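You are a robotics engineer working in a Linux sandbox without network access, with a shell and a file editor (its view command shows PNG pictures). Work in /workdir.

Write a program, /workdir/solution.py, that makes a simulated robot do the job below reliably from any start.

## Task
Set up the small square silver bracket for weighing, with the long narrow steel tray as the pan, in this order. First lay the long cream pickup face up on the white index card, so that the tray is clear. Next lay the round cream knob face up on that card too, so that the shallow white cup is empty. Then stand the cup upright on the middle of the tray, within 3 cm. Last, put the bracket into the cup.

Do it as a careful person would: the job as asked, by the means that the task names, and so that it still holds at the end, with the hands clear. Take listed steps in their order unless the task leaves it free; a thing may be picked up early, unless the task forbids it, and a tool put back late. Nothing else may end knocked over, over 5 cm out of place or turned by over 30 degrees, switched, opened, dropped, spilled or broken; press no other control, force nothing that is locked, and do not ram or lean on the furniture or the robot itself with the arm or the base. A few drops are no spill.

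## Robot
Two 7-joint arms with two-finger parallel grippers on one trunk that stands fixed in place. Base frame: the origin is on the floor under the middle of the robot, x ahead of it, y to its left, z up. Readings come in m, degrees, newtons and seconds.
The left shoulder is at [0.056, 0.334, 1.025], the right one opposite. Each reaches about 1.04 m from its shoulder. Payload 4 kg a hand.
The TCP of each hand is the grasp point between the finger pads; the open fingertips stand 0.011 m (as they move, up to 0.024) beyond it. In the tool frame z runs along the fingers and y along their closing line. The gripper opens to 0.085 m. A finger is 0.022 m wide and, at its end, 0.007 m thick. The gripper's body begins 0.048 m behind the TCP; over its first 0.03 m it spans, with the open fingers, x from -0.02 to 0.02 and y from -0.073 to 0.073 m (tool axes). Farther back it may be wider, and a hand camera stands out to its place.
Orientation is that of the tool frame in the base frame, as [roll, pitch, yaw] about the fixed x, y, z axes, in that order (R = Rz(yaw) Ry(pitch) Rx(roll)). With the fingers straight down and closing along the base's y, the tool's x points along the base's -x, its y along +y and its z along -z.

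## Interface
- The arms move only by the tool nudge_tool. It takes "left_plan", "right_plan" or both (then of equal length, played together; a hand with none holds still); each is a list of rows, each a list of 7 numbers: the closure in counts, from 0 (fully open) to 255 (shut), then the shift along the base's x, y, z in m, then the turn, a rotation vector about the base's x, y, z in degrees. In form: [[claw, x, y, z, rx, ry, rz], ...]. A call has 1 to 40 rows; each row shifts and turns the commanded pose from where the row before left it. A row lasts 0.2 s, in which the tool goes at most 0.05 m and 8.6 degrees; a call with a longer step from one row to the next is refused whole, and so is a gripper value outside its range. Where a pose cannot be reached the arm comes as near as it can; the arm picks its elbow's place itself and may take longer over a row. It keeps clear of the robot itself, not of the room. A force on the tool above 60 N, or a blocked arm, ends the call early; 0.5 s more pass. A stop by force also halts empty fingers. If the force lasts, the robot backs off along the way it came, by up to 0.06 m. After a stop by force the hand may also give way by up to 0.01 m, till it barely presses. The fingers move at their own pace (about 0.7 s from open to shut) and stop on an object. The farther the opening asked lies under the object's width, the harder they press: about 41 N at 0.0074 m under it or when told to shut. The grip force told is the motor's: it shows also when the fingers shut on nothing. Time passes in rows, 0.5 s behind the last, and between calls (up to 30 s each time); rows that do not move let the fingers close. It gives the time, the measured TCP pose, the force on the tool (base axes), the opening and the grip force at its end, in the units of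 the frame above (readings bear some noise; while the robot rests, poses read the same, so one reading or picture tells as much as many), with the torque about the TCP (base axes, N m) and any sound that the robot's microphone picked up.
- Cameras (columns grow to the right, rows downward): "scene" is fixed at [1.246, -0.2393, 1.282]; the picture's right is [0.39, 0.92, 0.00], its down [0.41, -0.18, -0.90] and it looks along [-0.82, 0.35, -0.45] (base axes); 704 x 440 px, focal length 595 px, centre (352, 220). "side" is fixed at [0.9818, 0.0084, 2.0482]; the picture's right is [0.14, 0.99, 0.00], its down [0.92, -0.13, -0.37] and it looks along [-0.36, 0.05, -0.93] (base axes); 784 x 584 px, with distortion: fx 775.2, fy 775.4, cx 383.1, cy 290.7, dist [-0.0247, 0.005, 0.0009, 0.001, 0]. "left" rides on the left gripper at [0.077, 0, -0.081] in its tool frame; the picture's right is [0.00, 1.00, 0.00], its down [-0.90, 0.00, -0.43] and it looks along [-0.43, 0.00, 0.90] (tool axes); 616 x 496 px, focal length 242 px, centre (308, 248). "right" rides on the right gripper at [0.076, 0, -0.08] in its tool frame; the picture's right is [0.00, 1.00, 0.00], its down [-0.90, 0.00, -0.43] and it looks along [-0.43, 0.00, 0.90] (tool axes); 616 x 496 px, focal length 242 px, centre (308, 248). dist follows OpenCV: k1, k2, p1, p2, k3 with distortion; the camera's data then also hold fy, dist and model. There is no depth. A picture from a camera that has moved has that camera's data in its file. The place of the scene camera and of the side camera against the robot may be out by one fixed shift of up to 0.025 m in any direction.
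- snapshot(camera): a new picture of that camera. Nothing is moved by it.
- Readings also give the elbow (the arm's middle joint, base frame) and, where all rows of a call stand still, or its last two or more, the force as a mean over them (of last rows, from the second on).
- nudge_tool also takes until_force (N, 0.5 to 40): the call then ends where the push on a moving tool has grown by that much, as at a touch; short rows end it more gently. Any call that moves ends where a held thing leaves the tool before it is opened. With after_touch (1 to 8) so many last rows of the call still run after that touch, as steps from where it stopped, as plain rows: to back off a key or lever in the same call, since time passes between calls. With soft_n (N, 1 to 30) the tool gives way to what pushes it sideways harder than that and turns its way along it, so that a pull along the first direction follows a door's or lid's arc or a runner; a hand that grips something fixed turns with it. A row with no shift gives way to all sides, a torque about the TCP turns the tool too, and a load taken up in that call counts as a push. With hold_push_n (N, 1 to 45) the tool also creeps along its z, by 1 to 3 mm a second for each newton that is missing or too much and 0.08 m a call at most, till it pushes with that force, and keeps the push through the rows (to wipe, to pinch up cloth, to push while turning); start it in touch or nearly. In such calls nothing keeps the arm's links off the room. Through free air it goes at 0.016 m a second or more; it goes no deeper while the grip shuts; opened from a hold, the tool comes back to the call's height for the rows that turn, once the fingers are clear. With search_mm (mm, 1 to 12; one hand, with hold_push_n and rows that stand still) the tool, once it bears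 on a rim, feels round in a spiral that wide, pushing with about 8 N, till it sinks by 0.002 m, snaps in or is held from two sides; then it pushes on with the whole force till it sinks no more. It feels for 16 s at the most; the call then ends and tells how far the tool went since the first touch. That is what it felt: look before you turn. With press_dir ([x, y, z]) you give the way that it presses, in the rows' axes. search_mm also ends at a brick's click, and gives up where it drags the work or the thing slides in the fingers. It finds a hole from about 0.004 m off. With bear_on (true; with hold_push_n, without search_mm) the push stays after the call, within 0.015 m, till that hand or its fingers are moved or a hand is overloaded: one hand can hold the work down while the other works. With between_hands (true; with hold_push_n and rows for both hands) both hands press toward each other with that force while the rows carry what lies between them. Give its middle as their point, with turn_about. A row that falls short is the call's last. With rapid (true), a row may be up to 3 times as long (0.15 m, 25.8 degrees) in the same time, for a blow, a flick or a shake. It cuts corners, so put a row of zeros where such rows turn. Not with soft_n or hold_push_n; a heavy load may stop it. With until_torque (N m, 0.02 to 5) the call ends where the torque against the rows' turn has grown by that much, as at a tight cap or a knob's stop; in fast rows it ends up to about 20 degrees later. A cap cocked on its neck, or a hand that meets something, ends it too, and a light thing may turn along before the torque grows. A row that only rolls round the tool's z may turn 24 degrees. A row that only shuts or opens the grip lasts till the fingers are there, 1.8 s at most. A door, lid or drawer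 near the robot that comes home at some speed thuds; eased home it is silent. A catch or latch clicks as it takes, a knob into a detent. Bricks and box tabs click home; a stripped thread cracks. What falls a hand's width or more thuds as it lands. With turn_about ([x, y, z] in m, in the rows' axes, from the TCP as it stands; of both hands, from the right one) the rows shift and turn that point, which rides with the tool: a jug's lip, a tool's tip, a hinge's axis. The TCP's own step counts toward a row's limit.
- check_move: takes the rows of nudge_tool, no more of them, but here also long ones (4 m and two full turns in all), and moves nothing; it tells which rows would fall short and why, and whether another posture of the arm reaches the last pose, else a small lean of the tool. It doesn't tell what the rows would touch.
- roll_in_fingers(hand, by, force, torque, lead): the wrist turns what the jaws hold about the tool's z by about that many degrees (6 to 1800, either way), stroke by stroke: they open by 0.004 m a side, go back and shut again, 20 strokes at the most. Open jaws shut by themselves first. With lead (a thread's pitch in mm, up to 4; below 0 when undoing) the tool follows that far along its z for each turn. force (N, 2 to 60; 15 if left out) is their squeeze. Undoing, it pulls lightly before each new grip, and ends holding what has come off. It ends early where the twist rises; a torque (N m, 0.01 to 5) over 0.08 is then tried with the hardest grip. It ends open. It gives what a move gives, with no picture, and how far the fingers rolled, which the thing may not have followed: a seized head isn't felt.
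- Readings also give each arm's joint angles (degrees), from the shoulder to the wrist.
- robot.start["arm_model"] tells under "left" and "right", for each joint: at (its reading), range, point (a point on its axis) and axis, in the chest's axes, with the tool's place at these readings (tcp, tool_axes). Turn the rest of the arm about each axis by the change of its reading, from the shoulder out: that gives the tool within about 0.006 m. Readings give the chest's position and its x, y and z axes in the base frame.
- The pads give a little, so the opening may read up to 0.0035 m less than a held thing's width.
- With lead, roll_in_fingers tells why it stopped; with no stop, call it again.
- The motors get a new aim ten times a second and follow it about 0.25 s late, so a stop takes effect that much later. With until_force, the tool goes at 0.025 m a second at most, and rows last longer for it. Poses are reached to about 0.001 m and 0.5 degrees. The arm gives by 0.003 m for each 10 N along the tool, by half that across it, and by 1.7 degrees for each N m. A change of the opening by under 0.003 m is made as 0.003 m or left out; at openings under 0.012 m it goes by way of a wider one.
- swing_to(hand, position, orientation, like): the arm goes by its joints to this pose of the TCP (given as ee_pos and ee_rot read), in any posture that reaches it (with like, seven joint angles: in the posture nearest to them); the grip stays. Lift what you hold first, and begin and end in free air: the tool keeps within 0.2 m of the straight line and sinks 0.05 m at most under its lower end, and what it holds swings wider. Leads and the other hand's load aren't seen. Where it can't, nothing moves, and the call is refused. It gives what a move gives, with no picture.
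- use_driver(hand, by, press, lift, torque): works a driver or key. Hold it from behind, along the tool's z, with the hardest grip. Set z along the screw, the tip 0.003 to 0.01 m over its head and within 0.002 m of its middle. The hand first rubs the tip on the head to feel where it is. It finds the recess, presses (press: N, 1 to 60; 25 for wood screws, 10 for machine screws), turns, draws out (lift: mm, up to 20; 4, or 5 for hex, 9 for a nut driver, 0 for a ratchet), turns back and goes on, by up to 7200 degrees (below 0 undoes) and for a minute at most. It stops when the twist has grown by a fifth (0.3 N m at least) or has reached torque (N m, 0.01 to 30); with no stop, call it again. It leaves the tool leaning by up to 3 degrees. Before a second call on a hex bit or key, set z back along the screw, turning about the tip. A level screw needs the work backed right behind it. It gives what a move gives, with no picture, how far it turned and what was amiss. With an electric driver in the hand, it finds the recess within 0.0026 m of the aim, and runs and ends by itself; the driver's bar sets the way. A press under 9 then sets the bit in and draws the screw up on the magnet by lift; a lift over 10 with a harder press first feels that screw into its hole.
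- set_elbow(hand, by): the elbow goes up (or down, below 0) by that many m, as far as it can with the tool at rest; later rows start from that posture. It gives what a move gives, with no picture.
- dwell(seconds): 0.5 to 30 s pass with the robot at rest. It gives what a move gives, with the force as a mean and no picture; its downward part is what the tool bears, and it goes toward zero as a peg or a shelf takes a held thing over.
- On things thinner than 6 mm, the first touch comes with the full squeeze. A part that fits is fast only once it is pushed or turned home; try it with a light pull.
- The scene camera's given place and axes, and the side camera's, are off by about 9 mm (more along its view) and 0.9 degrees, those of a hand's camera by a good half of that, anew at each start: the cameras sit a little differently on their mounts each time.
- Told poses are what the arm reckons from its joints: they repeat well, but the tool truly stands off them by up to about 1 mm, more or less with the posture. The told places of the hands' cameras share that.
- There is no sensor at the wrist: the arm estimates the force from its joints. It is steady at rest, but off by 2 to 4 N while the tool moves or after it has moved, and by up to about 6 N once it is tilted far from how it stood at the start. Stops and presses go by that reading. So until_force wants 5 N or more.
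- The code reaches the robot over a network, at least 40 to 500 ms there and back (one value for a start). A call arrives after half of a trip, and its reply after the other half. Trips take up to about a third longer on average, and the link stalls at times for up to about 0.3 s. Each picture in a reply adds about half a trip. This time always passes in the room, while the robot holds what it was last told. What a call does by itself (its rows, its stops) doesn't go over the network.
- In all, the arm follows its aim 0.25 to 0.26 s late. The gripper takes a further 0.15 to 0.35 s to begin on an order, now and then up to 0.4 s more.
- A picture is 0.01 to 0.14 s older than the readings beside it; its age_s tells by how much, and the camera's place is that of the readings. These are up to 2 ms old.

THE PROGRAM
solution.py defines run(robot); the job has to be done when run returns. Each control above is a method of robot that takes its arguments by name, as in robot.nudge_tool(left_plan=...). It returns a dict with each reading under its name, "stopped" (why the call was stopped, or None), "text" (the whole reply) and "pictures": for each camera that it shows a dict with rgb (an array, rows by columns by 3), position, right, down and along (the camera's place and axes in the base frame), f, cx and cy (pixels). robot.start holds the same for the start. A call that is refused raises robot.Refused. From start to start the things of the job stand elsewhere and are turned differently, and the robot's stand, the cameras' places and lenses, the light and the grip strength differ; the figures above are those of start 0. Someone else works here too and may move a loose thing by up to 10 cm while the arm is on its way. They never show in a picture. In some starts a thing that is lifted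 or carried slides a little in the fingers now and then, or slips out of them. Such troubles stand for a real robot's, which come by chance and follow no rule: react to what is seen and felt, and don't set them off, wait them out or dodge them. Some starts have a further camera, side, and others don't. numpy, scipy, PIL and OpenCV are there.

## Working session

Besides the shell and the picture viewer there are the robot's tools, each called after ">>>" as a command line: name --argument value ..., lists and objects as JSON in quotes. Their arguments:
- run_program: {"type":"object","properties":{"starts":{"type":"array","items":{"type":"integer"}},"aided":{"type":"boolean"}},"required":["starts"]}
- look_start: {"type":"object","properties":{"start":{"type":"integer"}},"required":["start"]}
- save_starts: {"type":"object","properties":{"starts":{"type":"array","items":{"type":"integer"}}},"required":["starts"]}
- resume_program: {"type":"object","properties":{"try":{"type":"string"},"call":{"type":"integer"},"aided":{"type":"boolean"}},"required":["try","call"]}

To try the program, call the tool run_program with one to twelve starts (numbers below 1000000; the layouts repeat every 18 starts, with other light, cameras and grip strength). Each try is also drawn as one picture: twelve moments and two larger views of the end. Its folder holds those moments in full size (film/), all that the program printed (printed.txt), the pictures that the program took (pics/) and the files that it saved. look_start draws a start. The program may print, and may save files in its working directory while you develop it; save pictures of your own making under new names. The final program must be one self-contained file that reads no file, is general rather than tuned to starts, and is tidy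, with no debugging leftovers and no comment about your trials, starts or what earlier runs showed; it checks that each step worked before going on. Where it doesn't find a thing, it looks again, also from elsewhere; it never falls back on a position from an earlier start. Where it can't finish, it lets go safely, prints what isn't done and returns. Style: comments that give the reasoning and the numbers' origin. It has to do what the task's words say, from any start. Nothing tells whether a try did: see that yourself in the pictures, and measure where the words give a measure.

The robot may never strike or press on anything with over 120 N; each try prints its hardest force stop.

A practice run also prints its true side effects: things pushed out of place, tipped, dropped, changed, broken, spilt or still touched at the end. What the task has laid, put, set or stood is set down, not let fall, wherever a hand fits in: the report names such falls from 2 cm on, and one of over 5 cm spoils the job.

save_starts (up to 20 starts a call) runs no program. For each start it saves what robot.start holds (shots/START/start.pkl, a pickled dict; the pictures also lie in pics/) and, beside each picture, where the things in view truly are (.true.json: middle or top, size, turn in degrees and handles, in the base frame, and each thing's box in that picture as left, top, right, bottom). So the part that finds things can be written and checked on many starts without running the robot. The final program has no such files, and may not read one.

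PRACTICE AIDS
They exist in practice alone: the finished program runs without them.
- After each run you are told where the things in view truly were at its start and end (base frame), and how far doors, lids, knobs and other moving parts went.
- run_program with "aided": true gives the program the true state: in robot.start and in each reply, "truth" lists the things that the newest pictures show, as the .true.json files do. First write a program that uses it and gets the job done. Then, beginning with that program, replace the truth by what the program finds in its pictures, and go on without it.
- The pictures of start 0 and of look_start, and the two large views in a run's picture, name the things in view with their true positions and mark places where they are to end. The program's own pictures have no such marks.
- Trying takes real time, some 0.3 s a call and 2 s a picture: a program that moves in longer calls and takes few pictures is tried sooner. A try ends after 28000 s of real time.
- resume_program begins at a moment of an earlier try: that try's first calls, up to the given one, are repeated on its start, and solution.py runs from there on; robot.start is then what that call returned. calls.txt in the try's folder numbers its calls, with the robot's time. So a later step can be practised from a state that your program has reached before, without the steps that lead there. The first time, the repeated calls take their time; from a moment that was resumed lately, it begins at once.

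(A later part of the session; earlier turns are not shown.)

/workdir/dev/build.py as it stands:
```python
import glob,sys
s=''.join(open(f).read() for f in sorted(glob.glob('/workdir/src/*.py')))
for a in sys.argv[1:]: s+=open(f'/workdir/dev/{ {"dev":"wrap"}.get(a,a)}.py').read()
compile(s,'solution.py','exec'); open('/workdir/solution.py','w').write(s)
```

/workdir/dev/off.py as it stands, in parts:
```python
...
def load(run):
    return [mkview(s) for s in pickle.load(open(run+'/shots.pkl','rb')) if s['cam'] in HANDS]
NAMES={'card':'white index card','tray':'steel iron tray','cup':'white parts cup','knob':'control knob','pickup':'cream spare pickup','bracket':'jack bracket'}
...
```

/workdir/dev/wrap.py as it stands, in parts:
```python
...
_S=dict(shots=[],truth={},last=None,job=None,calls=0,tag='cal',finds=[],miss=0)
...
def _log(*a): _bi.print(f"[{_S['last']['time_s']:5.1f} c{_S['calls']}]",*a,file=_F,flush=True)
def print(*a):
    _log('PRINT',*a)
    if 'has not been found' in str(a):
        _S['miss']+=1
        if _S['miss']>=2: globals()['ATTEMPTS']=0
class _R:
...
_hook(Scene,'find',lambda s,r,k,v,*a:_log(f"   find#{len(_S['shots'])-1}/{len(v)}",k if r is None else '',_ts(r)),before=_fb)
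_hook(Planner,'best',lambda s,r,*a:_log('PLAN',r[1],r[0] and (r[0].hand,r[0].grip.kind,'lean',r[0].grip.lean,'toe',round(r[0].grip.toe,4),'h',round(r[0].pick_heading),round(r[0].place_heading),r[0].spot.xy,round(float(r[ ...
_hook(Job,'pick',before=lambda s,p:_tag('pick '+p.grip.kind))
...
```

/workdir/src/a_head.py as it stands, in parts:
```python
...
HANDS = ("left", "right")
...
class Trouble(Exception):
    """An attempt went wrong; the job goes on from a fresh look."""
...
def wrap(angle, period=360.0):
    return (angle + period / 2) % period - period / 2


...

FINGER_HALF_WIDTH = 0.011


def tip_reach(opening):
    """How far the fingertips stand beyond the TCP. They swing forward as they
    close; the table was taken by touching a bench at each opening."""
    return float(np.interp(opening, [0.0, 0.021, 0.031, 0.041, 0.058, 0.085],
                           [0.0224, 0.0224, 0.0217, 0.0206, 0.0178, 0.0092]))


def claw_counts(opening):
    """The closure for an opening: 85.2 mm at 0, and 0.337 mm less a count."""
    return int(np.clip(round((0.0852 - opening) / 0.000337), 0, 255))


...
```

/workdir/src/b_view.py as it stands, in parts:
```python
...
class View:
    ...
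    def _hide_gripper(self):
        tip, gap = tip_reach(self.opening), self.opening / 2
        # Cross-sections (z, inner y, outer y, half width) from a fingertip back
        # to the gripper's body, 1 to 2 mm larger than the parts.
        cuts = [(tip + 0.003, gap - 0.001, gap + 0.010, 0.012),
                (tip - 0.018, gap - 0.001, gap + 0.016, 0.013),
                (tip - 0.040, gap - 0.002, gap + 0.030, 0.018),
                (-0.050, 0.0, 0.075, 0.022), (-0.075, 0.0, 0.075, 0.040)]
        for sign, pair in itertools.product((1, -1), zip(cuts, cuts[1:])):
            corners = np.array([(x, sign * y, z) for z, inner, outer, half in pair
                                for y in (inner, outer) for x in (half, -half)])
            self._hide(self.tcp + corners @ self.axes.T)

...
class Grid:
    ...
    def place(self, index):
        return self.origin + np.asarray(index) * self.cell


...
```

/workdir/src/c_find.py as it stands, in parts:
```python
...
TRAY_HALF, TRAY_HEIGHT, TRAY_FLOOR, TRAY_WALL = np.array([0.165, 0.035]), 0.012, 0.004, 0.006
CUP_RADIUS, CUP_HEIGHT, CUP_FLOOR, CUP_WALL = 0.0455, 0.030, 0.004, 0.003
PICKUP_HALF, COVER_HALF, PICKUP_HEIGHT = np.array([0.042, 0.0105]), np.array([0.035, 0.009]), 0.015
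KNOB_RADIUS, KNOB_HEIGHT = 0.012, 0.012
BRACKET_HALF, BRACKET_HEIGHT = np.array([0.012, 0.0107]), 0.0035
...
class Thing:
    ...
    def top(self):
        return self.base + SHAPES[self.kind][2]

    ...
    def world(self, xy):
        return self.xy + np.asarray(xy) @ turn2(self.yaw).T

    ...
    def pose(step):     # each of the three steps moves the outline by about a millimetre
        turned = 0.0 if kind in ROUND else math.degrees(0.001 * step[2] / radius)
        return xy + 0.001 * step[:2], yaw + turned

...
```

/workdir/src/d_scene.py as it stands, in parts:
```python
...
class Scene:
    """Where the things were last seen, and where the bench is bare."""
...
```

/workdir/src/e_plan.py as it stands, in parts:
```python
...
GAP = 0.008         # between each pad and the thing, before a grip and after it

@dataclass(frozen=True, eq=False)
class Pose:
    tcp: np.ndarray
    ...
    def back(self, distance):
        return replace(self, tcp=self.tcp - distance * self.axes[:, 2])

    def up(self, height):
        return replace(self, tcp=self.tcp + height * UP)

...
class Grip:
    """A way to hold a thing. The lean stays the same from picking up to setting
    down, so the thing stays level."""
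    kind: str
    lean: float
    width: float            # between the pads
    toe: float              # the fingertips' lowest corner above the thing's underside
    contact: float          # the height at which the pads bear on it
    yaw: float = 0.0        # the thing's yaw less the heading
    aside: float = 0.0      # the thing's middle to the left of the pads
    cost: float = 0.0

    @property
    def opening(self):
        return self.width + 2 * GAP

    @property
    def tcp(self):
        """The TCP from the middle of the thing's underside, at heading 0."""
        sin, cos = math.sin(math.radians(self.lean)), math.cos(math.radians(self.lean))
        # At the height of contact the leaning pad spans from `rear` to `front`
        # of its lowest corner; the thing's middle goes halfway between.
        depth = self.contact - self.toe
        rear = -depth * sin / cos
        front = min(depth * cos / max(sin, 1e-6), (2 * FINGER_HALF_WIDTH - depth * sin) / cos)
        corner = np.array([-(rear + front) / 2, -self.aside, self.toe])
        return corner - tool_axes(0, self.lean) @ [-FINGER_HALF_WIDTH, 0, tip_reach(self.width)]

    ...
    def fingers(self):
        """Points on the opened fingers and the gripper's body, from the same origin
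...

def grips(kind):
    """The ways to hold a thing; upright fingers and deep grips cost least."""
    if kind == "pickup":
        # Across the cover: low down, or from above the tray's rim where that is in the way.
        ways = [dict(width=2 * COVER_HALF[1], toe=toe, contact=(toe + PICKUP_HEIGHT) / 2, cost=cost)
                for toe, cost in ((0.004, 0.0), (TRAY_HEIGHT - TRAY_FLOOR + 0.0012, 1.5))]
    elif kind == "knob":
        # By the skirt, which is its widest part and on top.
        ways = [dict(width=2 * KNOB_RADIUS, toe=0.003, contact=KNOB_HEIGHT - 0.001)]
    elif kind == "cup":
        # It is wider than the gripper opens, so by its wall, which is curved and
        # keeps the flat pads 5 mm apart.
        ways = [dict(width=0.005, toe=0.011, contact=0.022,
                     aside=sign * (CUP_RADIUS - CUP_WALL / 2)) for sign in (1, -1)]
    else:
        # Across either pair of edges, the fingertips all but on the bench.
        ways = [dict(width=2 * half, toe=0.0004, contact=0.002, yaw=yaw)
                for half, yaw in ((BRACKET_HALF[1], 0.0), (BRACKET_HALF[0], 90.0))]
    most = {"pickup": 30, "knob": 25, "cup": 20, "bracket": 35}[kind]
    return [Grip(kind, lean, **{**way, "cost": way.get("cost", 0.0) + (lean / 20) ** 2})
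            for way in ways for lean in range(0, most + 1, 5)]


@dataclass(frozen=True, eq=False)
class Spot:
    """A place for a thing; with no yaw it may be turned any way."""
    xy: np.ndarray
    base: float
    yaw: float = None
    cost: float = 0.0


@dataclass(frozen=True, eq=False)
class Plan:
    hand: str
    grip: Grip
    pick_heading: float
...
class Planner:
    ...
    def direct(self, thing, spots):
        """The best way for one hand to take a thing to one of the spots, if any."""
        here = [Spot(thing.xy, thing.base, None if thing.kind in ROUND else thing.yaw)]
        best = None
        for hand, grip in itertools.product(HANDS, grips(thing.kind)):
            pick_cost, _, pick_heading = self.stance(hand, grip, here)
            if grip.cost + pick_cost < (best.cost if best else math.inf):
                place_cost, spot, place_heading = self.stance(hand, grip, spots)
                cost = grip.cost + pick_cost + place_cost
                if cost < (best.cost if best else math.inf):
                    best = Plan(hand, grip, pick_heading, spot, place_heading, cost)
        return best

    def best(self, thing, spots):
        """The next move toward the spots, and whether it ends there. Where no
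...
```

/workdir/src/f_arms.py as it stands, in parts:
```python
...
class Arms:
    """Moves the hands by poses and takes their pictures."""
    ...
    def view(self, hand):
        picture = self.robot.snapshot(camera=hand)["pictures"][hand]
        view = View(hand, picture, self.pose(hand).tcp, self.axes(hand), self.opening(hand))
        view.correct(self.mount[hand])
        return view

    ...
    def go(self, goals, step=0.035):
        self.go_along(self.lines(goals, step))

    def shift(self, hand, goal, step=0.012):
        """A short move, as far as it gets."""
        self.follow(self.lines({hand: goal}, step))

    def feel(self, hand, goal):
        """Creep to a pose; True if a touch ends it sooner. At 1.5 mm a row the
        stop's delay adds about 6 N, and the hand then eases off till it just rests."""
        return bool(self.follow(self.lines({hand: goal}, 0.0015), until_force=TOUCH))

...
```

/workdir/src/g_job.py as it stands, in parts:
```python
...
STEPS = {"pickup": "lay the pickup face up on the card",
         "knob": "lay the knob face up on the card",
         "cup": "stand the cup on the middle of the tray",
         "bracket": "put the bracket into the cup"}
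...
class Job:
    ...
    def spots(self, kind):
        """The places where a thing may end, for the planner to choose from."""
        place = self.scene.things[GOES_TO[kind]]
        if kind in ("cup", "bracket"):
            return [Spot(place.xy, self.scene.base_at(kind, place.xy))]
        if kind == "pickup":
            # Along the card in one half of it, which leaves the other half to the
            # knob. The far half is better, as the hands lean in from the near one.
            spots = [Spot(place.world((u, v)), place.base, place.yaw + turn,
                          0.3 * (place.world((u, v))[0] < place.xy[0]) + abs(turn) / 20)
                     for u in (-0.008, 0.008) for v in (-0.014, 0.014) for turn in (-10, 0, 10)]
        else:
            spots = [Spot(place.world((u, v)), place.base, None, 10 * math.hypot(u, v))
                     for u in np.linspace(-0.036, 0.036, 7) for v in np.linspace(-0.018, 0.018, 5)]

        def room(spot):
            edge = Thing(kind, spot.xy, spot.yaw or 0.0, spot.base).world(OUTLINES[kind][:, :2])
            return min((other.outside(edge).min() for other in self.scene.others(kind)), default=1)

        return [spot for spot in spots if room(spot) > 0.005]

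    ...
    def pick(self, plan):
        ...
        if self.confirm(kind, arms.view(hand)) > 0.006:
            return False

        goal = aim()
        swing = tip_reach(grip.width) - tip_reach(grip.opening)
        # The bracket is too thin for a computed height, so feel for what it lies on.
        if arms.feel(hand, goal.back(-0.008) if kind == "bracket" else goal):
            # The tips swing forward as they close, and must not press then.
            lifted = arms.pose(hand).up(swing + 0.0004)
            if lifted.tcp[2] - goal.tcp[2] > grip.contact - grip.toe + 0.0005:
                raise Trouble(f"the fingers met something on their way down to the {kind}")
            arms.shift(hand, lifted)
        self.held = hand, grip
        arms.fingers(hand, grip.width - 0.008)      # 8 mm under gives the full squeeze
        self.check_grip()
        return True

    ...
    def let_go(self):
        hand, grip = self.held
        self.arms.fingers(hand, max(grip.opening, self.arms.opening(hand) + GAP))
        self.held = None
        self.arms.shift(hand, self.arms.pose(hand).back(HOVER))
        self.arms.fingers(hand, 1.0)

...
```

```bash
cd /workdir; cut -c1-190 runs/010_start8/log.txt | head -90
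```

```text
[ 35.5 c20]    find#11/12  card [ 0.7549 -0.192 ] 90 b0.7988 sc0.74 seen1.00 | err [-0.1 -2. ] dz-1.2 yaw0 tilt0
[ 35.5 c20]    find#11/12  tray [0.7545 0.079 ] 90 b0.7988 sc0.57 seen1.00 | err [-0.5 -1. ] dz-1.2 yaw0 tilt0
[ 35.5 c20]    find#11/12  cup [0.7745 0.3299] 0 b0.7988 sc0.59 seen1.00 | err [-0.5 -0.1] dz-1.2 yaw0 tilt0
[ 35.5 c20]    find#11/12  pickup [ 0.7546 -0.0017] 90 b0.8028 sc0.62 seen1.00 | err [-0.4 -1.7] dz-1.2 yaw0 tilt0
[ 35.5 c20]    find#11/12  knob [0.7744 0.3297] 0 b0.8028 sc0.58 seen1.00 | err [-0.6 -0.3] dz-1.2 yaw0 tilt0
[ 35.5 c20]    find#11/12  bracket [0.8579 0.1338] 138 b0.7988 sc0.77 seen1.00 | err [-0.1 -1.2] dz-1.2 yaw-0 tilt0
[ 62.4 c24]    feel True above goal 12.3 [0.3, 1.5, 1.6]
[ 62.4 c24] TOUCH left 0.8011 visual 0.7988 [0.73   0.4294 0.8256]
[ 74.0 c29]    feel True above goal 12.6 [-0.1, 0.4, 1.4]
[ 74.0 c29] TOUCH right 0.8014 visual 0.7988 [ 0.73   -0.321   0.8259]
[ 74.0 c29]    find#11/12  card [ 0.7544 -0.192 ] 90 b0.8013 sc0.76 seen1.00 | err [-0.6 -2. ] dz1.3 yaw-0 tilt0
[ 74.0 c29]    find#11/12  tray [0.7544 0.079 ] 90 b0.8013 sc0.73 seen1.00 | err [-0.6 -1. ] dz1.3 yaw0 tilt0
[ 74.0 c29]    find#11/12  cup [0.7744 0.3295] 0 b0.8013 sc0.56 seen1.00 | err [-0.6 -0.5] dz1.3 yaw0 tilt0
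[ 74.0 c29]    find#11/12  pickup [ 0.7543 -0.0017] 90 b0.8053 sc0.61 seen1.00 | err [-0.7 -1.7] dz1.3 yaw0 tilt0
[ 74.0 c29]    find#11/12  knob [0.7743 0.3293] 0 b0.8053 sc0.69 seen1.00 | err [-0.7 -0.7] dz1.3 yaw0 tilt0
[ 74.0 c29]    find#11/12  bracket [0.8574 0.1338] 138 b0.8013 sc0.76 seen1.00 | err [-0.6 -1.2] dz1.3 yaw0 tilt0
[ 74.0 c29] PLAN True None
[ 74.0 c29] PRINT lay the pickup face up on the card: no hand can take the pickup to its place
[ 92.4 c36]    find#15/4  card [ 0.7544 -0.192 ] 90 b0.8013 sc0.75 seen1.00 | err [-0.6 -2. ] dz1.3 yaw0 tilt0
[ 92.4 c36]    find#15/4  tray [0.754 0.078] 90 b0.8013 sc0.65 seen1.00 | err [-1. -2.] dz1.3 yaw0 tilt0
[ 92.4 c36]    find#15/4  cup [0.7735 0.3286] 0 b0.8013 sc0.57 seen1.00 | err [-1.5 -1.4] dz1.3 yaw0 tilt0
[ 92.4 c36]    find#15/4  pickup [ 0.7542 -0.002 ] 90 b0.8053 sc0.55 seen1.00 | err [-0.8 -2. ] dz1.3 yaw0 tilt0
[ 92.4 c36]    find#15/4  knob [0.7736 0.3284] 0 b0.8053 sc0.68 seen1.00 | err [-1.4 -1.6] dz1.3 yaw0 tilt0
[ 92.4 c36]    find#15/4  bracket [0.8572 0.1334] 138 b0.8013 sc0.78 seen1.00 | err [-0.8 -1.6] dz1.3 yaw0 tilt0
[ 92.4 c36] PLAN True None
[ 92.4 c36] PRINT lay the pickup face up on the card: no hand can take the pickup to its place
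[103.7 c42]    find#19/4  card [ 0.7545 -0.1925] 90 b0.8013 sc0.76 seen1.00 | err [-0.5 -2.5] dz1.3 yaw0 tilt0
[103.7 c42]    find#19/4  tray [0.754 0.078] 90 b0.8013 sc0.67 seen1.00 | err [-1. -2.] dz1.3 yaw0 tilt0
[103.7 c42]    find#19/4  cup [0.7736 0.3284] 0 b0.8013 sc0.59 seen1.00 | err [-1.4 -1.6] dz1.3 yaw0 tilt0
[103.7 c42]    find#19/4  pickup [ 0.754  -0.0024] 90 b0.8053 sc0.60 seen1.00 | err [-1.  -2.4] dz1.3 yaw0 tilt0
[103.7 c42]    find#19/4  knob [0.7737 0.3282] 0 b0.8053 sc0.70 seen1.00 | err [-1.3 -1.8] dz1.3 yaw0 tilt0
[103.7 c42]    find#19/4  bracket [0.8571 0.133 ] 138 b0.8013 sc0.79 seen1.00 | err [-0.9 -2. ] dz1.3 yaw-0 tilt0
[103.7 c42] PLAN True None
[103.7 c42] PRINT lay the pickup face up on the card: no hand can take the pickup to its place
[115.1 c48]    find#23/4  card [ 0.7547 -0.1924] 90 b0.8013 sc0.75 seen1.00 | err [-0.3 -2.4] dz1.3 yaw0 tilt0
[115.1 c48]    find#23/4  tray [0.754  0.0776] 90 b0.8013 sc0.64 seen1.00 | err [-1.  -2.4] dz1.3 yaw-0 tilt0
[115.1 c48]    find#23/4  cup [0.7734 0.3284] 0 b0.8013 sc0.57 seen1.00 | err [-1.6 -1.6] dz1.3 yaw0 tilt0
[115.1 c48]    find#23/4  pickup [ 0.754  -0.0022] 90 b0.8053 sc0.54 seen1.00 | err [-1.  -2.2] dz1.3 yaw0 tilt0
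[115.1 c48]    find#23/4  knob [0.7734 0.3281] 0 b0.8053 sc0.67 seen1.00 | err [-1.6 -1.9] dz1.3 yaw0 tilt0
[115.1 c48]    find#23/4  bracket [0.857  0.1331] 139 b0.8013 sc0.79 seen1.00 | err [-1.  -1.9] dz1.3 yaw1 tilt0
[115.1 c48] PLAN True None
[115.1 c48] PRINT lay the pickup face up on the card: no hand can take the pickup to its place
[126.1 c54]    find#27/4  card [ 0.7542 -0.1919] 90 b0.8013 sc0.76 seen1.00 | err [-0.8 -1.9] dz1.3 yaw0 tilt0
[126.1 c54]    find#27/4  tray [0.7538 0.0781] 90 b0.8013 sc0.64 seen1.00 | err [-1.2 -1.9] dz1.3 yaw0 tilt0
[126.1 c54]    find#27/4  cup [0.7734 0.3286] 0 b0.8013 sc0.55 seen1.00 | err [-1.6 -1.4] dz1.3 yaw0 tilt0
[126.1 c54]    find#27/4  pickup [ 0.754  -0.0022] 90 b0.8053 sc0.59 seen1.00 | err [-1.  -2.2] dz1.3 yaw0 tilt0
[126.1 c54]    find#27/4  knob [0.7734 0.3284] 0 b0.8053 sc0.67 seen1.00 | err [-1.6 -1.6] dz1.3 yaw0 tilt0
[126.1 c54]    find#27/4  bracket [0.857  0.1333] 139 b0.8013 sc0.78 seen1.00 | err [-1.  -1.7] dz1.3 yaw1 tilt0
[126.1 c54] PLAN True None
[126.1 c54] PRINT lay the pickup face up on the card: no hand can take the pickup to its place
[136.9 c60]    find#31/4  card [ 0.7547 -0.1922] 90 b0.8013 sc0.76 seen1.00 | err [-0.3 -2.2] dz1.3 yaw0 tilt0
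[136.9 c60]    find#31/4  tray [0.7541 0.0781] 90 b0.8013 sc0.64 seen1.00 | err [-0.9 -1.9] dz1.3 yaw0 tilt0
[136.9 c60]    find#31/4  cup [0.7735 0.3284] 0 b0.8013 sc0.56 seen1.00 | err [-1.5 -1.6] dz1.3 yaw0 tilt0
[136.9 c60]    find#31/4  pickup [ 0.7542 -0.0023] 90 b0.8053 sc0.58 seen1.00 | err [-0.8 -2.3] dz1.3 yaw0 tilt0
[136.9 c60]    find#31/4  knob [0.7736 0.3283] 0 b0.8053 sc0.64 seen1.00 | err [-1.4 -1.7] dz1.3 yaw0 tilt0
[136.9 c60]    find#31/4  bracket [0.8571 0.1332] 138 b0.8013 sc0.78 seen1.00 | err [-0.9 -1.8] dz1.3 yaw-0 tilt0
[136.9 c60] PLAN True None
[136.9 c60] PRINT lay the pickup face up on the card: no hand can take the pickup to its place
[148.3 c66]    find#35/4  card [ 0.7547 -0.1922] 90 b0.8013 sc0.74 seen1.00 | err [-0.3 -2.2] dz1.3 yaw0 tilt0
[148.3 c66]    find#35/4  tray [0.7541 0.0781] 90 b0.8013 sc0.65 seen1.00 | err [-0.9 -1.9] dz1.3 yaw0 tilt0
[148.3 c66]    find#35/4  cup [0.7735 0.3287] 0 b0.8013 sc0.57 seen1.00 | err [-1.5 -1.3] dz1.3 yaw0 tilt0
[148.3 c66]    find#35/4  pickup [ 0.7541 -0.002 ] 90 b0.8053 sc0.56 seen1.00 | err [-0.9 -2. ] dz1.3 yaw0 tilt0
[148.3 c66]    find#35/4  knob [0.7736 0.3286] 0 b0.8053 sc0.64 seen1.00 | err [-1.4 -1.4] dz1.3 yaw0 tilt0
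[148.3 c66]    find#35/4  bracket [0.8571 0.1333] -42 b0.8013 sc0.78 seen1.00 | err [-0.9 -1.7] dz1.3 yaw0 tilt0
[148.3 c66] PLAN True None
[148.3 c66] PRINT lay the pickup face up on the card: no hand can take the pickup to its place
[159.8 c72]    find#39/4  card [ 0.7545 -0.1922] 90 b0.8013 sc0.76 seen1.00 | err [-0.5 -2.2] dz1.3 yaw0 tilt0
[159.8 c72]    find#39/4  tray [0.7537 0.0781] 90 b0.8013 sc0.66 seen1.00 | err [-1.3 -1.9] dz1.3 yaw0 tilt0
[159.8 c72]    find#39/4  cup [0.7734 0.3286] 0 b0.8013 sc0.60 seen1.00 | err [-1.6 -1.4] dz1.3 yaw0 tilt0
[159.8 c72]    find#39/4  pickup [ 0.754  -0.0022] 90 b0.8053 sc0.58 seen1.00 | err [-1.  -2.2] dz1.3 yaw0 tilt0
[159.8 c72]    find#39/4  knob [0.7734 0.3284] 0 b0.8053 sc0.69 seen1.00 | err [-1.6 -1.6] dz1.3 yaw0 tilt0
[159.8 c72]    find#39/4  bracket [0.857  0.1333] 138 b0.8013 sc0.78 seen1.00 | err [-1.  -1.7] dz1.3 yaw0 tilt0
[159.8 c72] PLAN True None
[159.8 c72] PRINT lay the pickup face up on the card: no hand can take the pickup to its place
[171.0 c78]    find#43/4  card [ 0.7544 -0.192 ] 90 b0.8013 sc0.76 seen1.00 | err [-0.6 -2. ] dz1.3 yaw0 tilt0
[171.0 c78]    find#43/4  tray [0.7542 0.0781] 90 b0.8013 sc0.69 seen1.00 | err [-0.8 -1.9] dz1.3 yaw0 tilt0
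[171.0 c78]    find#43/4  cup [0.7735 0.3285] 0 b0.8013 sc0.59 seen1.00 | err [-1.5 -1.5] dz1.3 yaw0 tilt0
[171.0 c78]    find#43/4  pickup [ 0.754  -0.0021] 90 b0.8053 sc0.56 seen1.00 | err [-1.  -2.1] dz1.3 yaw0 tilt0
[171.0 c78]    find#43/4  knob [0.7735 0.3283] 0 b0.8053 sc0.68 seen1.00 | err [-1.5 -1.7] dz1.3 yaw0 tilt0
[171.0 c78]    find#43/4  bracket [0.857  0.1333] 139 b0.8013 sc0.78 seen1.00 | err [-1.  -1.7] dz1.3 yaw1 tilt0
[171.0 c78] PRINT Not done: lay the pickup face up on the card; lay the knob face up on the card; stand the cup on the middle of the tray; put the bracket into the cup
```

```bash
cd /workdir && grep -v "find#.*/\(4\|12\) " runs/010_start17/log.txt | cut -c1-170 | head -70; tail -12 runs/010_start17/log.txt | cut -c1-150
```

```text
[ 62.3 c24]    feel True above goal 12.2 [2.8, -1.3, 0.8]
[ 62.3 c24] TOUCH left 0.8016 visual 0.7994 [0.6997 0.4887 0.8261]
[ 74.0 c29]    feel True above goal 11.4 [-0.8, 1.5, 2.2]
[ 74.0 c29] TOUCH right 0.8008 visual 0.7994 [ 0.7002 -0.3214  0.8253]
[ 74.0 c29] PLAN True ('left', 'pickup', 'lean', 25, 'toe', 0.0092, 'h', -96, -80, array([ 0.6909, -0.1315]), 4.98)
[ 87.3 c33]    find#12/1  pickup [0.7127 0.2295] 84 b0.8052 sc0.80 seen1.00 | err [-0.3  0.5] dz1.2 yaw0 tilt0
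[ 91.0 c36]    find#13/1  pickup [0.7125 0.2295] 84 b0.8052 sc0.86 seen1.00 | err [-0.5  0.5] dz1.2 yaw-0 tilt0
[ 95.2 c37]    feel False above goal -0.5 [2.1, -0.6, 0.2]
[ 97.1 c38]    grip 0.0176 32.0 [0.7131 0.2317 0.839 ]
[103.0 c39]    grip 0.0176 31.9 [ 0.69   -0.1302  0.8467]
[103.0 c40]    INHAND pickup [ 1.   0.5 -0.5] tilt 0 yaw 0
[103.0 c40]    find#14/1  card [ 0.7044 -0.14  ] 90 b0.8012 sc0.75 seen0.51 | err [-0.6  0. ] dz1.2 yaw-0 tilt0
[106.0 c41]    feel False above goal 1.9 [1.4, -0.7, 2.3]
[112.5 c45]    find#15/1  pickup [ 0.6908 -0.1317] 100 b0.8012 sc0.67 seen1.00 | err [-0.2  0.3] dz1.2 yaw-0 tilt0
[112.5 c45] PLAN True ('left', 'knob', 'lean', 25, 'toe', 0.003, 'h', 4, -4, array([ 0.7224, -0.104 ]), 2.49)
[116.6 c47]    find#16/1  knob [0.7246 0.3801] 0 b0.8052 sc0.84 seen1.00 | err [-0.4  0.1] dz1.2 yaw0 tilt0
[120.0 c50]    find#17/1  knob [0.7245 0.3804] 0 b0.8052 sc0.82 seen1.00 | err [-0.5  0.4] dz1.2 yaw0 tilt0
[126.3 c51]    feel False above goal 0.9 [1.3, -1.8, 0.3]
[128.8 c52]    grip 0.0235 22.2 [0.7178 0.381  0.8343]
[136.1 c53]    grip 0.0235 21.9 [ 0.7153 -0.1024  0.8395]
[136.1 c54]    INHAND knob [ 0.6 -0.2 -2.7] tilt 1 yaw 
[136.1 c54]    find#18/1  card [ 0.7045 -0.1395] 90 b0.8012 sc0.85 seen0.43 | err [-0.5  0.5] dz1.2 yaw0 tilt0
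[139.6 c55]    feel True above goal 3.7 [1.2, -2.1, 1.7]
[145.8 c59]    find#19/1  knob [ 0.7219 -0.1018] 0 b0.8012 sc0.77 seen1.00 | err [-0.1  1.2] dz1.2 yaw0 tilt0
[145.8 c59] PLAN True ('left', 'cup', 'lean', 0, 'toe', 0.011, 'h', 4, -33, array([0.7047, 0.1305]), 0.01)
[149.6 c61]    find#20/1  cup [0.7254 0.3803] 0 b0.8012 sc0.70 seen0.95 | err [0.4 0.3] dz1.2 yaw0 tilt0
[153.4 c64]    find#21/1  cup [0.7255 0.3808] 0 b0.8012 sc0.62 seen0.71 | err [0.5 0.8] dz1.2 yaw0 tilt0
[159.0 c65]    feel False above goal -1.2 [1.4, -1.7, -0.3]
[160.8 c66]    grip 0.0053 34.0 [0.7294 0.3369 0.8367]
[165.1 c67]    grip 0.0048 33.8 [0.6803 0.093  0.8598]
[165.1 c68]    INHAND cup [-0.6 -2.8 -7.4] tilt 5 yaw 
[165.1 c68]    find#22/1  tray [0.7052 0.1315] 90 b0.8012 sc0.84 seen0.54 | err [0.2 1.5] dz1.2 yaw0 tilt0
[170.9 c69]    feel True above goal 5.0 [-0.4, -1.8, 1.3]
[177.4 c73]    find#23/1  cup [0.7027 0.1275] 0 b0.8132 sc0.72 seen0.97 | err [ 0.7 -0.5] dz1.2 yaw0 tilt0
[177.4 c73] PLAN True ('left', 'bracket', 'lean', 5, 'toe', 0.0004, 'h', -40, -18, array([0.7027, 0.1275]), 2.19)
[179.6 c75]    find#24/1  bracket [ 0.6431 -0.0701] 139 b0.8012 sc0.88 seen1.00 | err [ 0.1 -0.1] dz1.2 yaw-1 tilt0
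[182.9 c78]    find#25/1  bracket [ 0.6432 -0.0701] 140 b0.8012 sc0.91 seen1.00 | err [ 0.2 -0.1] dz1.2 yaw0 tilt0
[189.4 c79]    feel True above goal 6.7 [0.5, -1.9, 0.5]
[192.3 c81]    STOP: stopped in row 3 (left hand): the held thing left the tool; the commanded pose is now the  [([0.6435, -0.0703, 0.8284], [1.4, 0.4, -0.6])]
[192.3 c81]    grip 0.012 0.1 [ 0.6435 -0.0703  0.8284]
[192.3 c81] PRINT put the bracket into the cup: the bracket is not squarely between the fingers
[204.2 c90] PLAN True ('left', 'bracket', 'lean', 5, 'toe', 0.0004, 'h', -38, -18, array([0.7012, 0.1285]), 2.19)
[219.4 c93]    find#30/1  bracket [ 0.6403 -0.0733] 142 b0.8012 sc0.88 seen1.00 | err [ 0.3 -0.3] dz1.2 yaw-0 tilt0
[222.7 c96]    find#31/1  bracket [ 0.6401 -0.0731] 142 b0.8012 sc0.90 seen1.00 | err [ 0.1 -0.1] dz1.2 yaw-0 tilt0
[229.2 c97]    feel True above goal 6.5 [1.3, -0.9, 1.5]
[232.1 c99]    grip 0.0208 28.8 [ 0.6401 -0.0741  0.8251]
[236.2 c100]    grip 0.0208 28.8 [0.7008 0.1287 0.8733]
[236.2 c101]    INHAND bracket [-0.9  0.  -1.7] tilt 1 yaw 0
[236.2 c101]    find#32/1  cup [0.7026 0.1287] 0 b0.8132 sc0.63 seen0.60 | err [0.6 0.7] dz1.2 yaw0 tilt0
[242.1 c102]    feel False above goal 2.3 [0.6, -0.8, 3.4]
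[247.9 c106]    find#33/1  bracket [0.701  0.1273] 162 b0.8172 sc0.92 seen1.00 | err [1.  0.3] dz1.2 yaw0 tilt0
[285.6 c130] PRINT put the bracket into the cup: the bracket has not been found
[326.0 c154] PRINT put the bracket into the cup: the bracket has not been found
[368.5 c178] PRINT Not done: put the bracket into the cup
[338.0 c160]    find#69/4  tray [0.7045 0.1307] 90 b0.8012 sc0.72 seen0.85 | err [-0.5  0.7] dz1.2 yaw0 tilt0
[338.0 c160]    find#69/4  cup [0.7005 0.1269] 0 b0.8132 sc0.73 seen1.00 | err [-0.5  0.9] dz1.2 yaw0 tilt0
[338.0 c160]    find#69/4  pickup [ 0.6907 -0.1319] 99 b0.8012 sc0.70 seen1.00 | err [-0.3  0.1] dz1.2 yaw-1 tilt0
[338.0 c160]    find#69/4  knob [ 0.7219 -0.1019] 0 b0.8012 sc0.67 seen1.00 | err [-0.1  1.1] dz1.2 yaw0 tilt0
[338.0 c160]    find#69/4 bracket None
[368.5 c178]    find#81/12  card [ 0.7046 -0.1395] 90 b0.8012 sc0.81 seen1.00 | err [-0.4  0.5] dz1.2 yaw-0 tilt0
[368.5 c178]    find#81/12  tray [0.7045 0.1302] 90 b0.8012 sc0.65 seen0.87 | err [-0.5  0.2] dz1.2 yaw-0 tilt0
[368.5 c178]    find#81/12  cup [0.7009 0.1269] 0 b0.8132 sc0.72 seen1.00 | err [-0.1  0.9] dz1.2 yaw0 tilt0
[368.5 c178]    find#81/12  pickup [ 0.691  -0.1319] 100 b0.8012 sc0.69 seen1.00 | err [0.  0.1] dz1.2 yaw-0 tilt0
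[368.5 c178]    find#81/12  knob [ 0.722 -0.102] 0 b0.8012 sc0.67 seen1.00 | err [0. 1.] dz1.2 yaw0 tilt0
[368.5 c178]    find#81/12 bracket None
[368.5 c178] PRINT Not done: put the bracket into the cup
```

```bash
cd /workdir && cat > dev/x_br.py <<'E'

def run(robot):
    robot=_R(robot); A=Arms(robot); hand='left'
    A.claw[hand]=claw_counts(0.0374)
    A.view(hand)
    def st(): return f"z{A.pose(hand).tcp[2]*1000-800:.1f}/F{A.readings[hand+'_wrist_force'][2]}/o{A.opening(hand)*1000:.1f}"
    for lean,yaw,toe,sq in ((5,0,0.0004,8),(5,0,0.0,8),(5,0,-0.0006,8),(5,0,0.001,8),(5,0,0.0016,8),(5,90,0.0004,8),(5,90,0.0012,8),(25,0,0.0004,8),(25,0,0.0012,8),(25,0,-0.0005,8),(5,0,0.001,3),(0,0,0.0004,8)):
        T=_S['truth']['jack bracket']; w=0.0214 if yaw==0 else 0.024
        g=Grip('bracket',lean,w,0.0004,0.002,yaw)
        h=-60+wrap(T['yaw']-yaw+60,180)
        goal=g.pose(np.array(T['centre'][:2]),0.8012,h)
        A.claw[hand]=claw_counts(g.opening)
        A.go({hand:goal.up(0.02)},0.01); A.go({hand:goal.up(0.004)},0.01)
        A.feel(hand,goal.back(-0.008)); s=[st()]
        swing=tip_reach(g.width)-tip_reach(g.opening)
        A.shift(hand,A.pose(hand).up(swing+toe)); s.append(st())
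        A.fingers(hand,w-sq/1000); s.append(st())
        A.shift(hand,A.pose(hand).up(0.005)); s.append(st())
        A.view(hand); T=_S['truth']['jack bracket']; s.append(f"foot{T['foot_top_z']} tilt{T['tilt']}")
        A.shift(hand,A.pose(hand).up(-0.005)); A.fingers(hand,g.opening); A.shift(hand,A.pose(hand).up(0.02)); A.view(hand)
        _log(lean,yaw,toe,sq,round(h),*s,_S['truth']['jack bracket']['centre'])
E
python3 dev/build.py dev x_br
```

```text
(no output)
```

>>> resume_program --try "010_start17" --call 78 --aided true

```text
start 17: the program ran to its end; ended at 350 s after 133 calls; force stops 0; side effects: none; picture: runs/011_start17/film.png
truly, at the start (base frame, m): cream spare pickup middle [0.713, 0.229, 0.811], turned 84.0 degrees; white index card middle [0.705, -0.14, 0.8], turned -90.0 degrees; control knob middle [0.725, 0.38, 0.81], turned -90.0 degrees; white parts cup middle [0.725, 0.38, 0.815], turned -90.0 degrees; steel iron tray top [0.705, 0.13, 0.804], turned -90.0 degrees; jack bracket middle [0.643, -0.07, 0.802], turned -40.0 degrees
truly, at the end (base frame, m): cream spare pickup middle [0.691, -0.133, 0.808], turned 100.0 degrees; white index card middle [0.705, -0.141, 0.8], turned -90.0 degrees; control knob middle [0.723, -0.103, 0.806], turned -98.0 degrees; white parts cup middle [0.702, 0.128, 0.827], turned -127.0 degrees; steel iron tray top [0.705, 0.13, 0.804], turned -90.0 degrees; jack bracket middle [0.64, -0.078, 0.802], turned -34.0 degrees; nine volt battery middle [0.805, -0.122, 0.808], turned -90.0 degrees; steel iron tray middle [0.705, 0.13, 0.806], turned -90.0 degrees; maple finish sample middle [1.02, -0.18, 0.806], turned -86.0 degrees; rubber stamp middle [0.95, -0.36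, 0.839], turned -90.0 degrees
truly, parts that move: ink pad lid turns from 0 (shut) to 115 (open) degrees: -0 at the start, -0 to -0 on the way, -0 at the end; third tuning peg turns from 0 (shut) to 360 (open) degrees: 0 at the start, 0 to 0 on the way, 0 at the end; third string post turns from 0 (shut) to 360 (open) degrees: 0 at the start, 0 to 0 on the way, 0 at the end; first tuning peg turns from 0 (shut) to 360 (open) degrees: 0 at the start, 0 to 0 on the way, 0 at the end; second tuning peg turns from 0 (shut) to 360 (open) degrees: 0 at the start, 0 to 0 on the way, 0 at the end; second string post turns from 0 (shut) to 360 (open) degrees: 0 at the start, 0 to 0 on the way, 0 at the end; fifth string post turns from 0 (shut) to 360 (open) degrees: -0 at the start, -0 to -0 on the way, -0 at the end; sixth string post turns from 0 (shut) to 360 (open) degrees: -0 at the start, -0 to -0 on the way, -0 at the end
```

```bash
cd /workdir && ls runs | tail -2; grep -v "feel\|TRUE" runs/011*/log.txt | cut -c1-220
```

```text
010_start8
011_start17
[197.0 c12] 5 0 0.0004 8 -40 z23.3/F1.7/o37.6 z24.6/F-0.6/o38.0 z25.5/F-0.6/o20.8 z30.1/F-0.7/o20.8 foot[0.805, 0.809] tilt3 [0.643, -0.07, 0.802]
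[205.3 c17]    STOP: stopped in row 3 (left hand): the held thing left the tool; the commanded pose is now the  [([0.6446, -0.0702, 0.8285], [1.4, 0.6, 1.2])]
[210.5 c23] 5 0 0.0 8 -40 z23.6/F0.6/o38.0 z24.2/F-0.6/o38.0 z28.5/F1.2/o12.0 z33.9/F0.5/o14.7 foot[0.8, 0.803] tilt0 [0.641, -0.072, 0.802]
[218.3 c28]    STOP: stopped in row 3 (left hand): the held thing left the tool; the commanded pose is now the  [([0.6418, -0.0716, 0.8282], [2.4, -1.3, 0.3])]
[223.9 c34] 5 0 -0.0006 8 -39 z23.3/F1.1/o38.0 z24.4/F0.3/o38.0 z28.2/F0.3/o12.0 z33.0/F-0.7/o15.1 foot[0.8, 0.803] tilt0 [0.638, -0.074, 0.802]
[236.8 c45] 5 0 0.001 8 -36 z23.6/F0.6/o38.0 z25.7/F-0.8/o38.0 z25.5/F-0.8/o20.8 z31.0/F0.0/o20.8 foot[0.805, 0.809] tilt0 [0.639, -0.074, 0.802]
[247.8 c53]    STOP: stopped in row 1 (left hand): the held thing left the tool; the commanded pose is now the  [([0.6397, -0.0745, 0.8276], [0.7, 0.1, 2.8])]
[251.1 c56] 5 0 0.0016 8 -35 z23.3/F1.4/o38.0 z26.6/F-0.5/o38.0 z26.3/F-0.2/o20.8 z31.4/F-1.2/o20.8 foot[0.805, 0.809] tilt0 [0.636, -0.077, 0.802]
[261.9 c61]    STOP: stopped in row 3 (left hand): the held thing left the tool; the commanded pose is now the  [([0.6364, -0.078, 0.8283], [1.7, -0.9, 1.6])]
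[267.3 c67] 5 90 0.0004 8 -124 z23.1/F1.3/o40.7 z23.6/F-0.6/o40.7 z28.3/F1.6/o16.4 z32.6/F0.1/o16.4 foot[0.8, 0.803] tilt0 [0.644, -0.083, 0.802]
[278.8 c75]    STOP: stopped in row 1 (left hand): the held thing left the tool; the commanded pose is now the  [([0.6443, -0.0833, 0.8283], [2.4, -0.5, 1.8])]
[281.7 c78] 5 90 0.0012 8 -126 z23.2/F1.0/o40.3 z25.8/F-0.3/o40.3 z25.8/F-0.5/o23.9 z31.6/F-1.1/o23.9 foot[0.805, 0.809] tilt1 [0.64, -0.08, 0.802]
[297.2 c89] 25 0 0.0004 8 -34 z25.2/F0.4/o37.2 z27.0/F-1.2/o37.2 z27.2/F-0.7/o20.8 z32.0/F-1.7/o20.8 foot[0.805, 0.809] tilt0 [0.64, -0.08, 0.802]
[310.1 c100] 25 0 0.0012 8 -34 z25.0/F0.4/o38.0 z27.2/F-0.8/o38.0 z27.4/F-1.2/o20.8 z33.2/F-1.5/o20.8 foot[0.806, 0.809] tilt0 [0.641, -0.08, 0.802]
[322.7 c111] 25 0 -0.0005 8 -34 z25.3/F2.1/o38.0 z25.8/F0.5/o38.0 z26.8/F1.6/o20.8 z30.3/F-1.1/o20.8 foot[0.804, 0.808] tilt1 [0.641, -0.079, 0.802]
[336.8 c122] 5 0 0.001 3 -34 z23.4/F0.7/o38.0 z25.9/F-1.3/o38.0 z25.7/F-1.3/o20.8 z31.2/F-0.2/o20.8 foot[0.805, 0.809] tilt1 [0.641, -0.079, 0.802]
[349.8 c133] 0 0 0.0004 8 -34 z22.5/F0.7/o38.0 z23.8/F-0.8/o38.0 z24.0/F-0.6/o20.8 z29.8/F-1.2/o20.8 foot[0.805, 0.809] tilt0 [0.64, -0.078, 0.802]
```

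```bash
cd /workdir
python3 - <<'E'
def sub(path, old, new, n=1):
    s=open(path).read(); assert s.count(old)>=1,(path,old); open(path,'w').write(s.replace(old,new,n))
s=open('src/a_head.py').read()
a=s.index('def tip_reach'); b=s.index('def claw_counts')
s=s[:a]+'''def tip_reach(opening):
    """How far the fingertips stand beyond the TCP: 11 mm when open and 24 mm at
    the most. They swing on an arc of 57 mm, measured by touching a bench."""
    return math.sqrt(0.057 ** 2 - (opening / 2 - 0.006) ** 2) - 0.0331


'''+s[b:]
s=s.replace('FINGER_HALF_WIDTH = 0.011\n','FINGER_HALF_WIDTH = 0.011\nWIDEST = 0.0852\n').replace('(0.0852 - opening)','(WIDEST - opening)').replace('The closure for an opening: 85.2 mm at 0, and 0.337 mm less a count.','The closure for an opening; each count takes 0.337 mm off it.')
open('src/a_head.py','w').write(s)
sub('src/b_view.py','[(tip + 0.003, gap','[(tip + 0.002, gap')
s=open('src/e_plan.py').read()
s=s.replace('''    aside: float = 0.0      # the thing's middle to the left of the pads
''','''    ahead: float = 0.0      # the thing's middle in front of the pads
    aside: float = 0.0      # and to the left of them
    gap: float = GAP
''').replace('return self.width + 2 * GAP','return min(self.width + 2 * self.gap, WIDEST)').replace('[-(rear + front) / 2, -self.aside','[-(rear + front) / 2 - self.ahead, -self.aside')
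a=s.index('def grips(kind)'); b=s.index('@dataclass(frozen=True, eq=False)\nclass Spot')
s=s[:a]+'''def grips(kind):
    """The ways to hold a thing, cheapest first: upright fingers, deep grips and
    wide gaps cost least."""
    if kind == "pickup":
        # Across the cover: low down, or from above the tray's rim where that is in the
        # way. Failing that, by the cover's round ends, over the ears.
        above_rim = TRAY_HEIGHT - TRAY_FLOOR + 0.0012
        ways = [dict(width=2 * half, toe=toe, contact=(toe + PICKUP_HEIGHT) / 2, yaw=yaw, cost=cost)
                for half, toe, yaw, cost in ((COVER_HALF[1], 0.004, 0, 0.0),
                                             (COVER_HALF[1], above_rim, 0, 1.5),
                                             (COVER_HALF[0], 0.005, 90, 3.0))]
    elif kind == "knob":
        # By the skirt, which is its widest part and on top.
        ways = [dict(width=2 * KNOB_RADIUS, toe=toe, contact=KNOB_HEIGHT - 0.001, gap=gap,
                     ahead=ahead, cost=(gap < GAP) + 200 * abs(ahead) + 200 * (toe - 0.003))
                for gap in (GAP, 0.004) for ahead in (0, -0.005, 0.005) for toe in (0.003, 0.009)]
    elif kind == "cup":
        # It is wider than the gripper opens, so by its wall, which is curved and
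        # keeps the flat pads 5 mm apart.
        ways = [dict(width=0.005, toe=0.011, contact=0.022,
                     aside=sign * (CUP_RADIUS - CUP_WALL / 2)) for sign in (1, -1)]
    else:
        # Across either pair of edges. Fingertips that drag on the bench lever the
        # hand up and over the bracket, so they keep 1 mm off it. In a tight place
        # the jaws may come askew; they turn it square as they close.
        ways = [dict(width=2 * half, toe=0.0011, contact=0.0023, yaw=yaw + askew, ahead=ahead,
                     gap=gap + 0.0002 * abs(askew),
                     cost=(gap < GAP) + 150 * abs(ahead) + abs(askew) / 10)
                for half, yaw in ((BRACKET_HALF[1], 0), (BRACKET_HALF[0], 90))
                for askew in (0, -20, 20) for ahead in (0, -0.007, 0.007) for gap in (GAP, 0.004)]
    most = {"pickup": 40, "knob": 35, "cup": 35, "bracket": 45}[kind]
    return sorted((Grip(kind, lean, **{**way, "cost": way.get("cost", 0.0) + (lean / 20) ** 2})
                   for way in ways for lean in range(0, most + 1, 5)), key=lambda grip: grip.cost)


'''+s[b:]
s=s.replace('''        for hand, grip in itertools.product(HANDS, grips(thing.kind)):
            pick_cost''','''        for grip, hand in itertools.product(grips(thing.kind), HANDS):
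            if best and grip.cost >= best.cost:
                break
            pick_cost''')
open('src/e_plan.py','w').write(s)
sub('src/f_arms.py','''    def feel(self''','''    def settle(self, hand, goal):
        """A move whose height has to be right to 0.3 mm; one try leaves up to 1 mm."""
        for _ in range(3):
            if abs(self.pose(hand).tcp[2] - goal.tcp[2]) > 0.0003:
                self.shift(hand, goal)

    def feel(self''')
sub('src/g_job.py','''            lifted = arms.pose(hand).up(swing + 0.0004)
            if lifted.tcp[2] - goal.tcp[2] > grip.contact - grip.toe + 0.0005:
                raise Trouble(f"the fingers met something on their way down to the {kind}")
            arms.shift(hand, lifted)''','''            lifted = arms.pose(hand).up(swing + 0.0011)
            if lifted.tcp[2] - goal.tcp[2] > max(grip.contact - grip.toe, 0.002):
                raise Trouble(f"the fingers met something on their way down to the {kind}")
            arms.settle(hand, lifted)''')
sub('src/g_job.py','arms.fingers(hand, 1.0)','arms.fingers(hand, WIDEST)')
sub('src/g_job.py','''                     for u in (-0.008, 0.008) for v in (-0.014, 0.014) for turn in (-10, 0, 10)]''','''                     for u in (-0.008, 0.008) for v in (-0.014, 0.014) for turn in (-10, 0, 10)]
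            # Where the reach calls for it, aslant toward one end.
            spots += [Spot(place.world((u, 0)), place.base, place.yaw + turn, 0.5 + abs(turn) / 25)
                      for u in (-0.018, 0.018) for turn in (-40, -25, 25, 40)]''')
sub('dev/wrap.py',"if _S['miss']>=2","if _S['miss']>=1")
sub('dev/wrap.py',"'toe',round(r[0].grip.toe,4),","'toe',round(r[0].grip.toe,4),'yaw',r[0].grip.yaw,'gap',r[0].grip.gap,'ahead',r[0].grip.ahead,")
E
cat > dev/t_plan2.py <<'E'
exec(open('/workdir/dev/off.py').read())
import json
class RB: pass
def job_for(start,mods={}):
    rb=RB(); rb.start=pickle.load(open(f'/workdir/shots/{start}/start.pkl','rb'))
    T={}
    for f in glob.glob(f'/workdir/shots/{start}/pics/*.true.json'):
        d=json.load(open(f)); d=d if isinstance(d,list) else d.get('things',d)
        for t in d:
            if 'centre' in t: T[t['name']]=t
    j=Job(rb); j.scene=Scene(0.8); j.planner=Planner(j.scene,j.reach)
    for k,n in NAMES.items():
        t=T[n]; j.scene.things[k]=Thing(k,np.array(t['centre'][:2])+mods.get(k,0),t['yaw'],0.804 if k in('knob','pickup') else 0.8)
    P=j.scene.grid.points; tr=T[NAMES['tray']]['centre']; cd=T[NAMES['card']]['centre']
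    bat=np.linalg.norm(P-[cd[0]+0.1,cd[1]+0.018],axis=2)-0.028
    j.scene.bare=np.maximum(np.minimum(np.minimum(P[...,0]-tr[0]+0.075,tr[0]+0.23-P[...,0]),bat),0)
    j.scene.off_clutter=j.scene.bare.copy()
    return j
def sim(j):
    out=[]
    for k in STEPS:
        for _ in range(3):
            t=time.time(); p,final=j.planner.best(j.scene.things[k],j.spots(k)); t=time.time()-t
            if p is None: out.append(f'{k}:NONE'); break
            g=p.grip
            out.append(f"{k[:2]}{'' if final else '>'} {p.hand[0]} l{g.lean} t{g.toe*1000:.0f} y{g.yaw:.0f} c{p.cost:.1f}"+(f' {t:.0f}s' if t>2 else ''))
            j.scene.things[k]=Thing(k,p.spot.xy,p.place_heading+g.yaw,p.spot.base)
            if final: break
    return ' | '.join(out)
if __name__=='__main__':
    for s in range(18): print(s,sim(job_for(s)))
    r=job_for(0).reach['left']; print(r.length,r.hand_length)
    d=np.array([0.1,0])
    for s in (8,17):
        for m in ({'tray':d,'pickup':d},{'card':d},{'cup':d,'knob':d},{'bracket':d}): print(s,list(m),sim(job_for(s,m)))
E
python3 dev/t_plan2.py
```

```text
0 pi r l10 t5 y90 c4.0 | kn l l15 t3 y0 c1.4 | cu l l0 t11 y0 c0.0 | br l l10 t1 y0 c0.6
1 pi r l20 t4 y0 c2.4 | kn l l20 t3 y0 c2.3 | cu l l0 t11 y0 c0.0 | br l l15 t1 y90 c1.0
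2 pi r l0 t4 y0 c0.9 | kn r l25 t3 y0 c2.9 | cu l l5 t11 y0 c0.1 | br r l10 t1 y0 c0.6
3 pi r l15 t4 y0 c1.5 | kn l l10 t3 y0 c1.1 | cu l l0 t11 y0 c0.0 | br r l0 t1 y0 c0.3
4 pi r l5 t4 y0 c1.3 | kn l l10 t3 y0 c1.1 | cu l l0 t11 y0 c0.0 | br r l5 t1 y0 c0.5
5 pi l l25 t9 y0 c5.2 | kn l l25 t3 y0 c2.5 | cu l l0 t11 y0 c0.0 | br r l20 t1 y0 c1.6
6 pi r l20 t9 y0 c3.6 | kn l l20 t3 y0 c2.4 | cu l l0 t11 y0 c0.0 | br r l5 t1 y90 c0.5
7 pi r l15 t4 y0 c1.6 | kn l l15 t3 y0 c1.4 | cu l l0 t11 y0 c0.0 | br r l20 t1 y90 c2.2Traceback (most recent call last):
  File "/workdir/dev/t_plan2.py", line 31, in <module>
    for s in range(18): print(s,sim(job_for(s)))
                                    ~~~~~~~^^^
  File "/workdir/dev/t_plan2.py", line 13, in job_for
    t=T[n]; j.scene.things[k]=Thing(k,np.array(t['centre'][:2])+mods.get(k,0),t['yaw'],0.804 if k in('knob','pickup') else 0.8)
      ~^^^
KeyError: 'steel iron tray'
```

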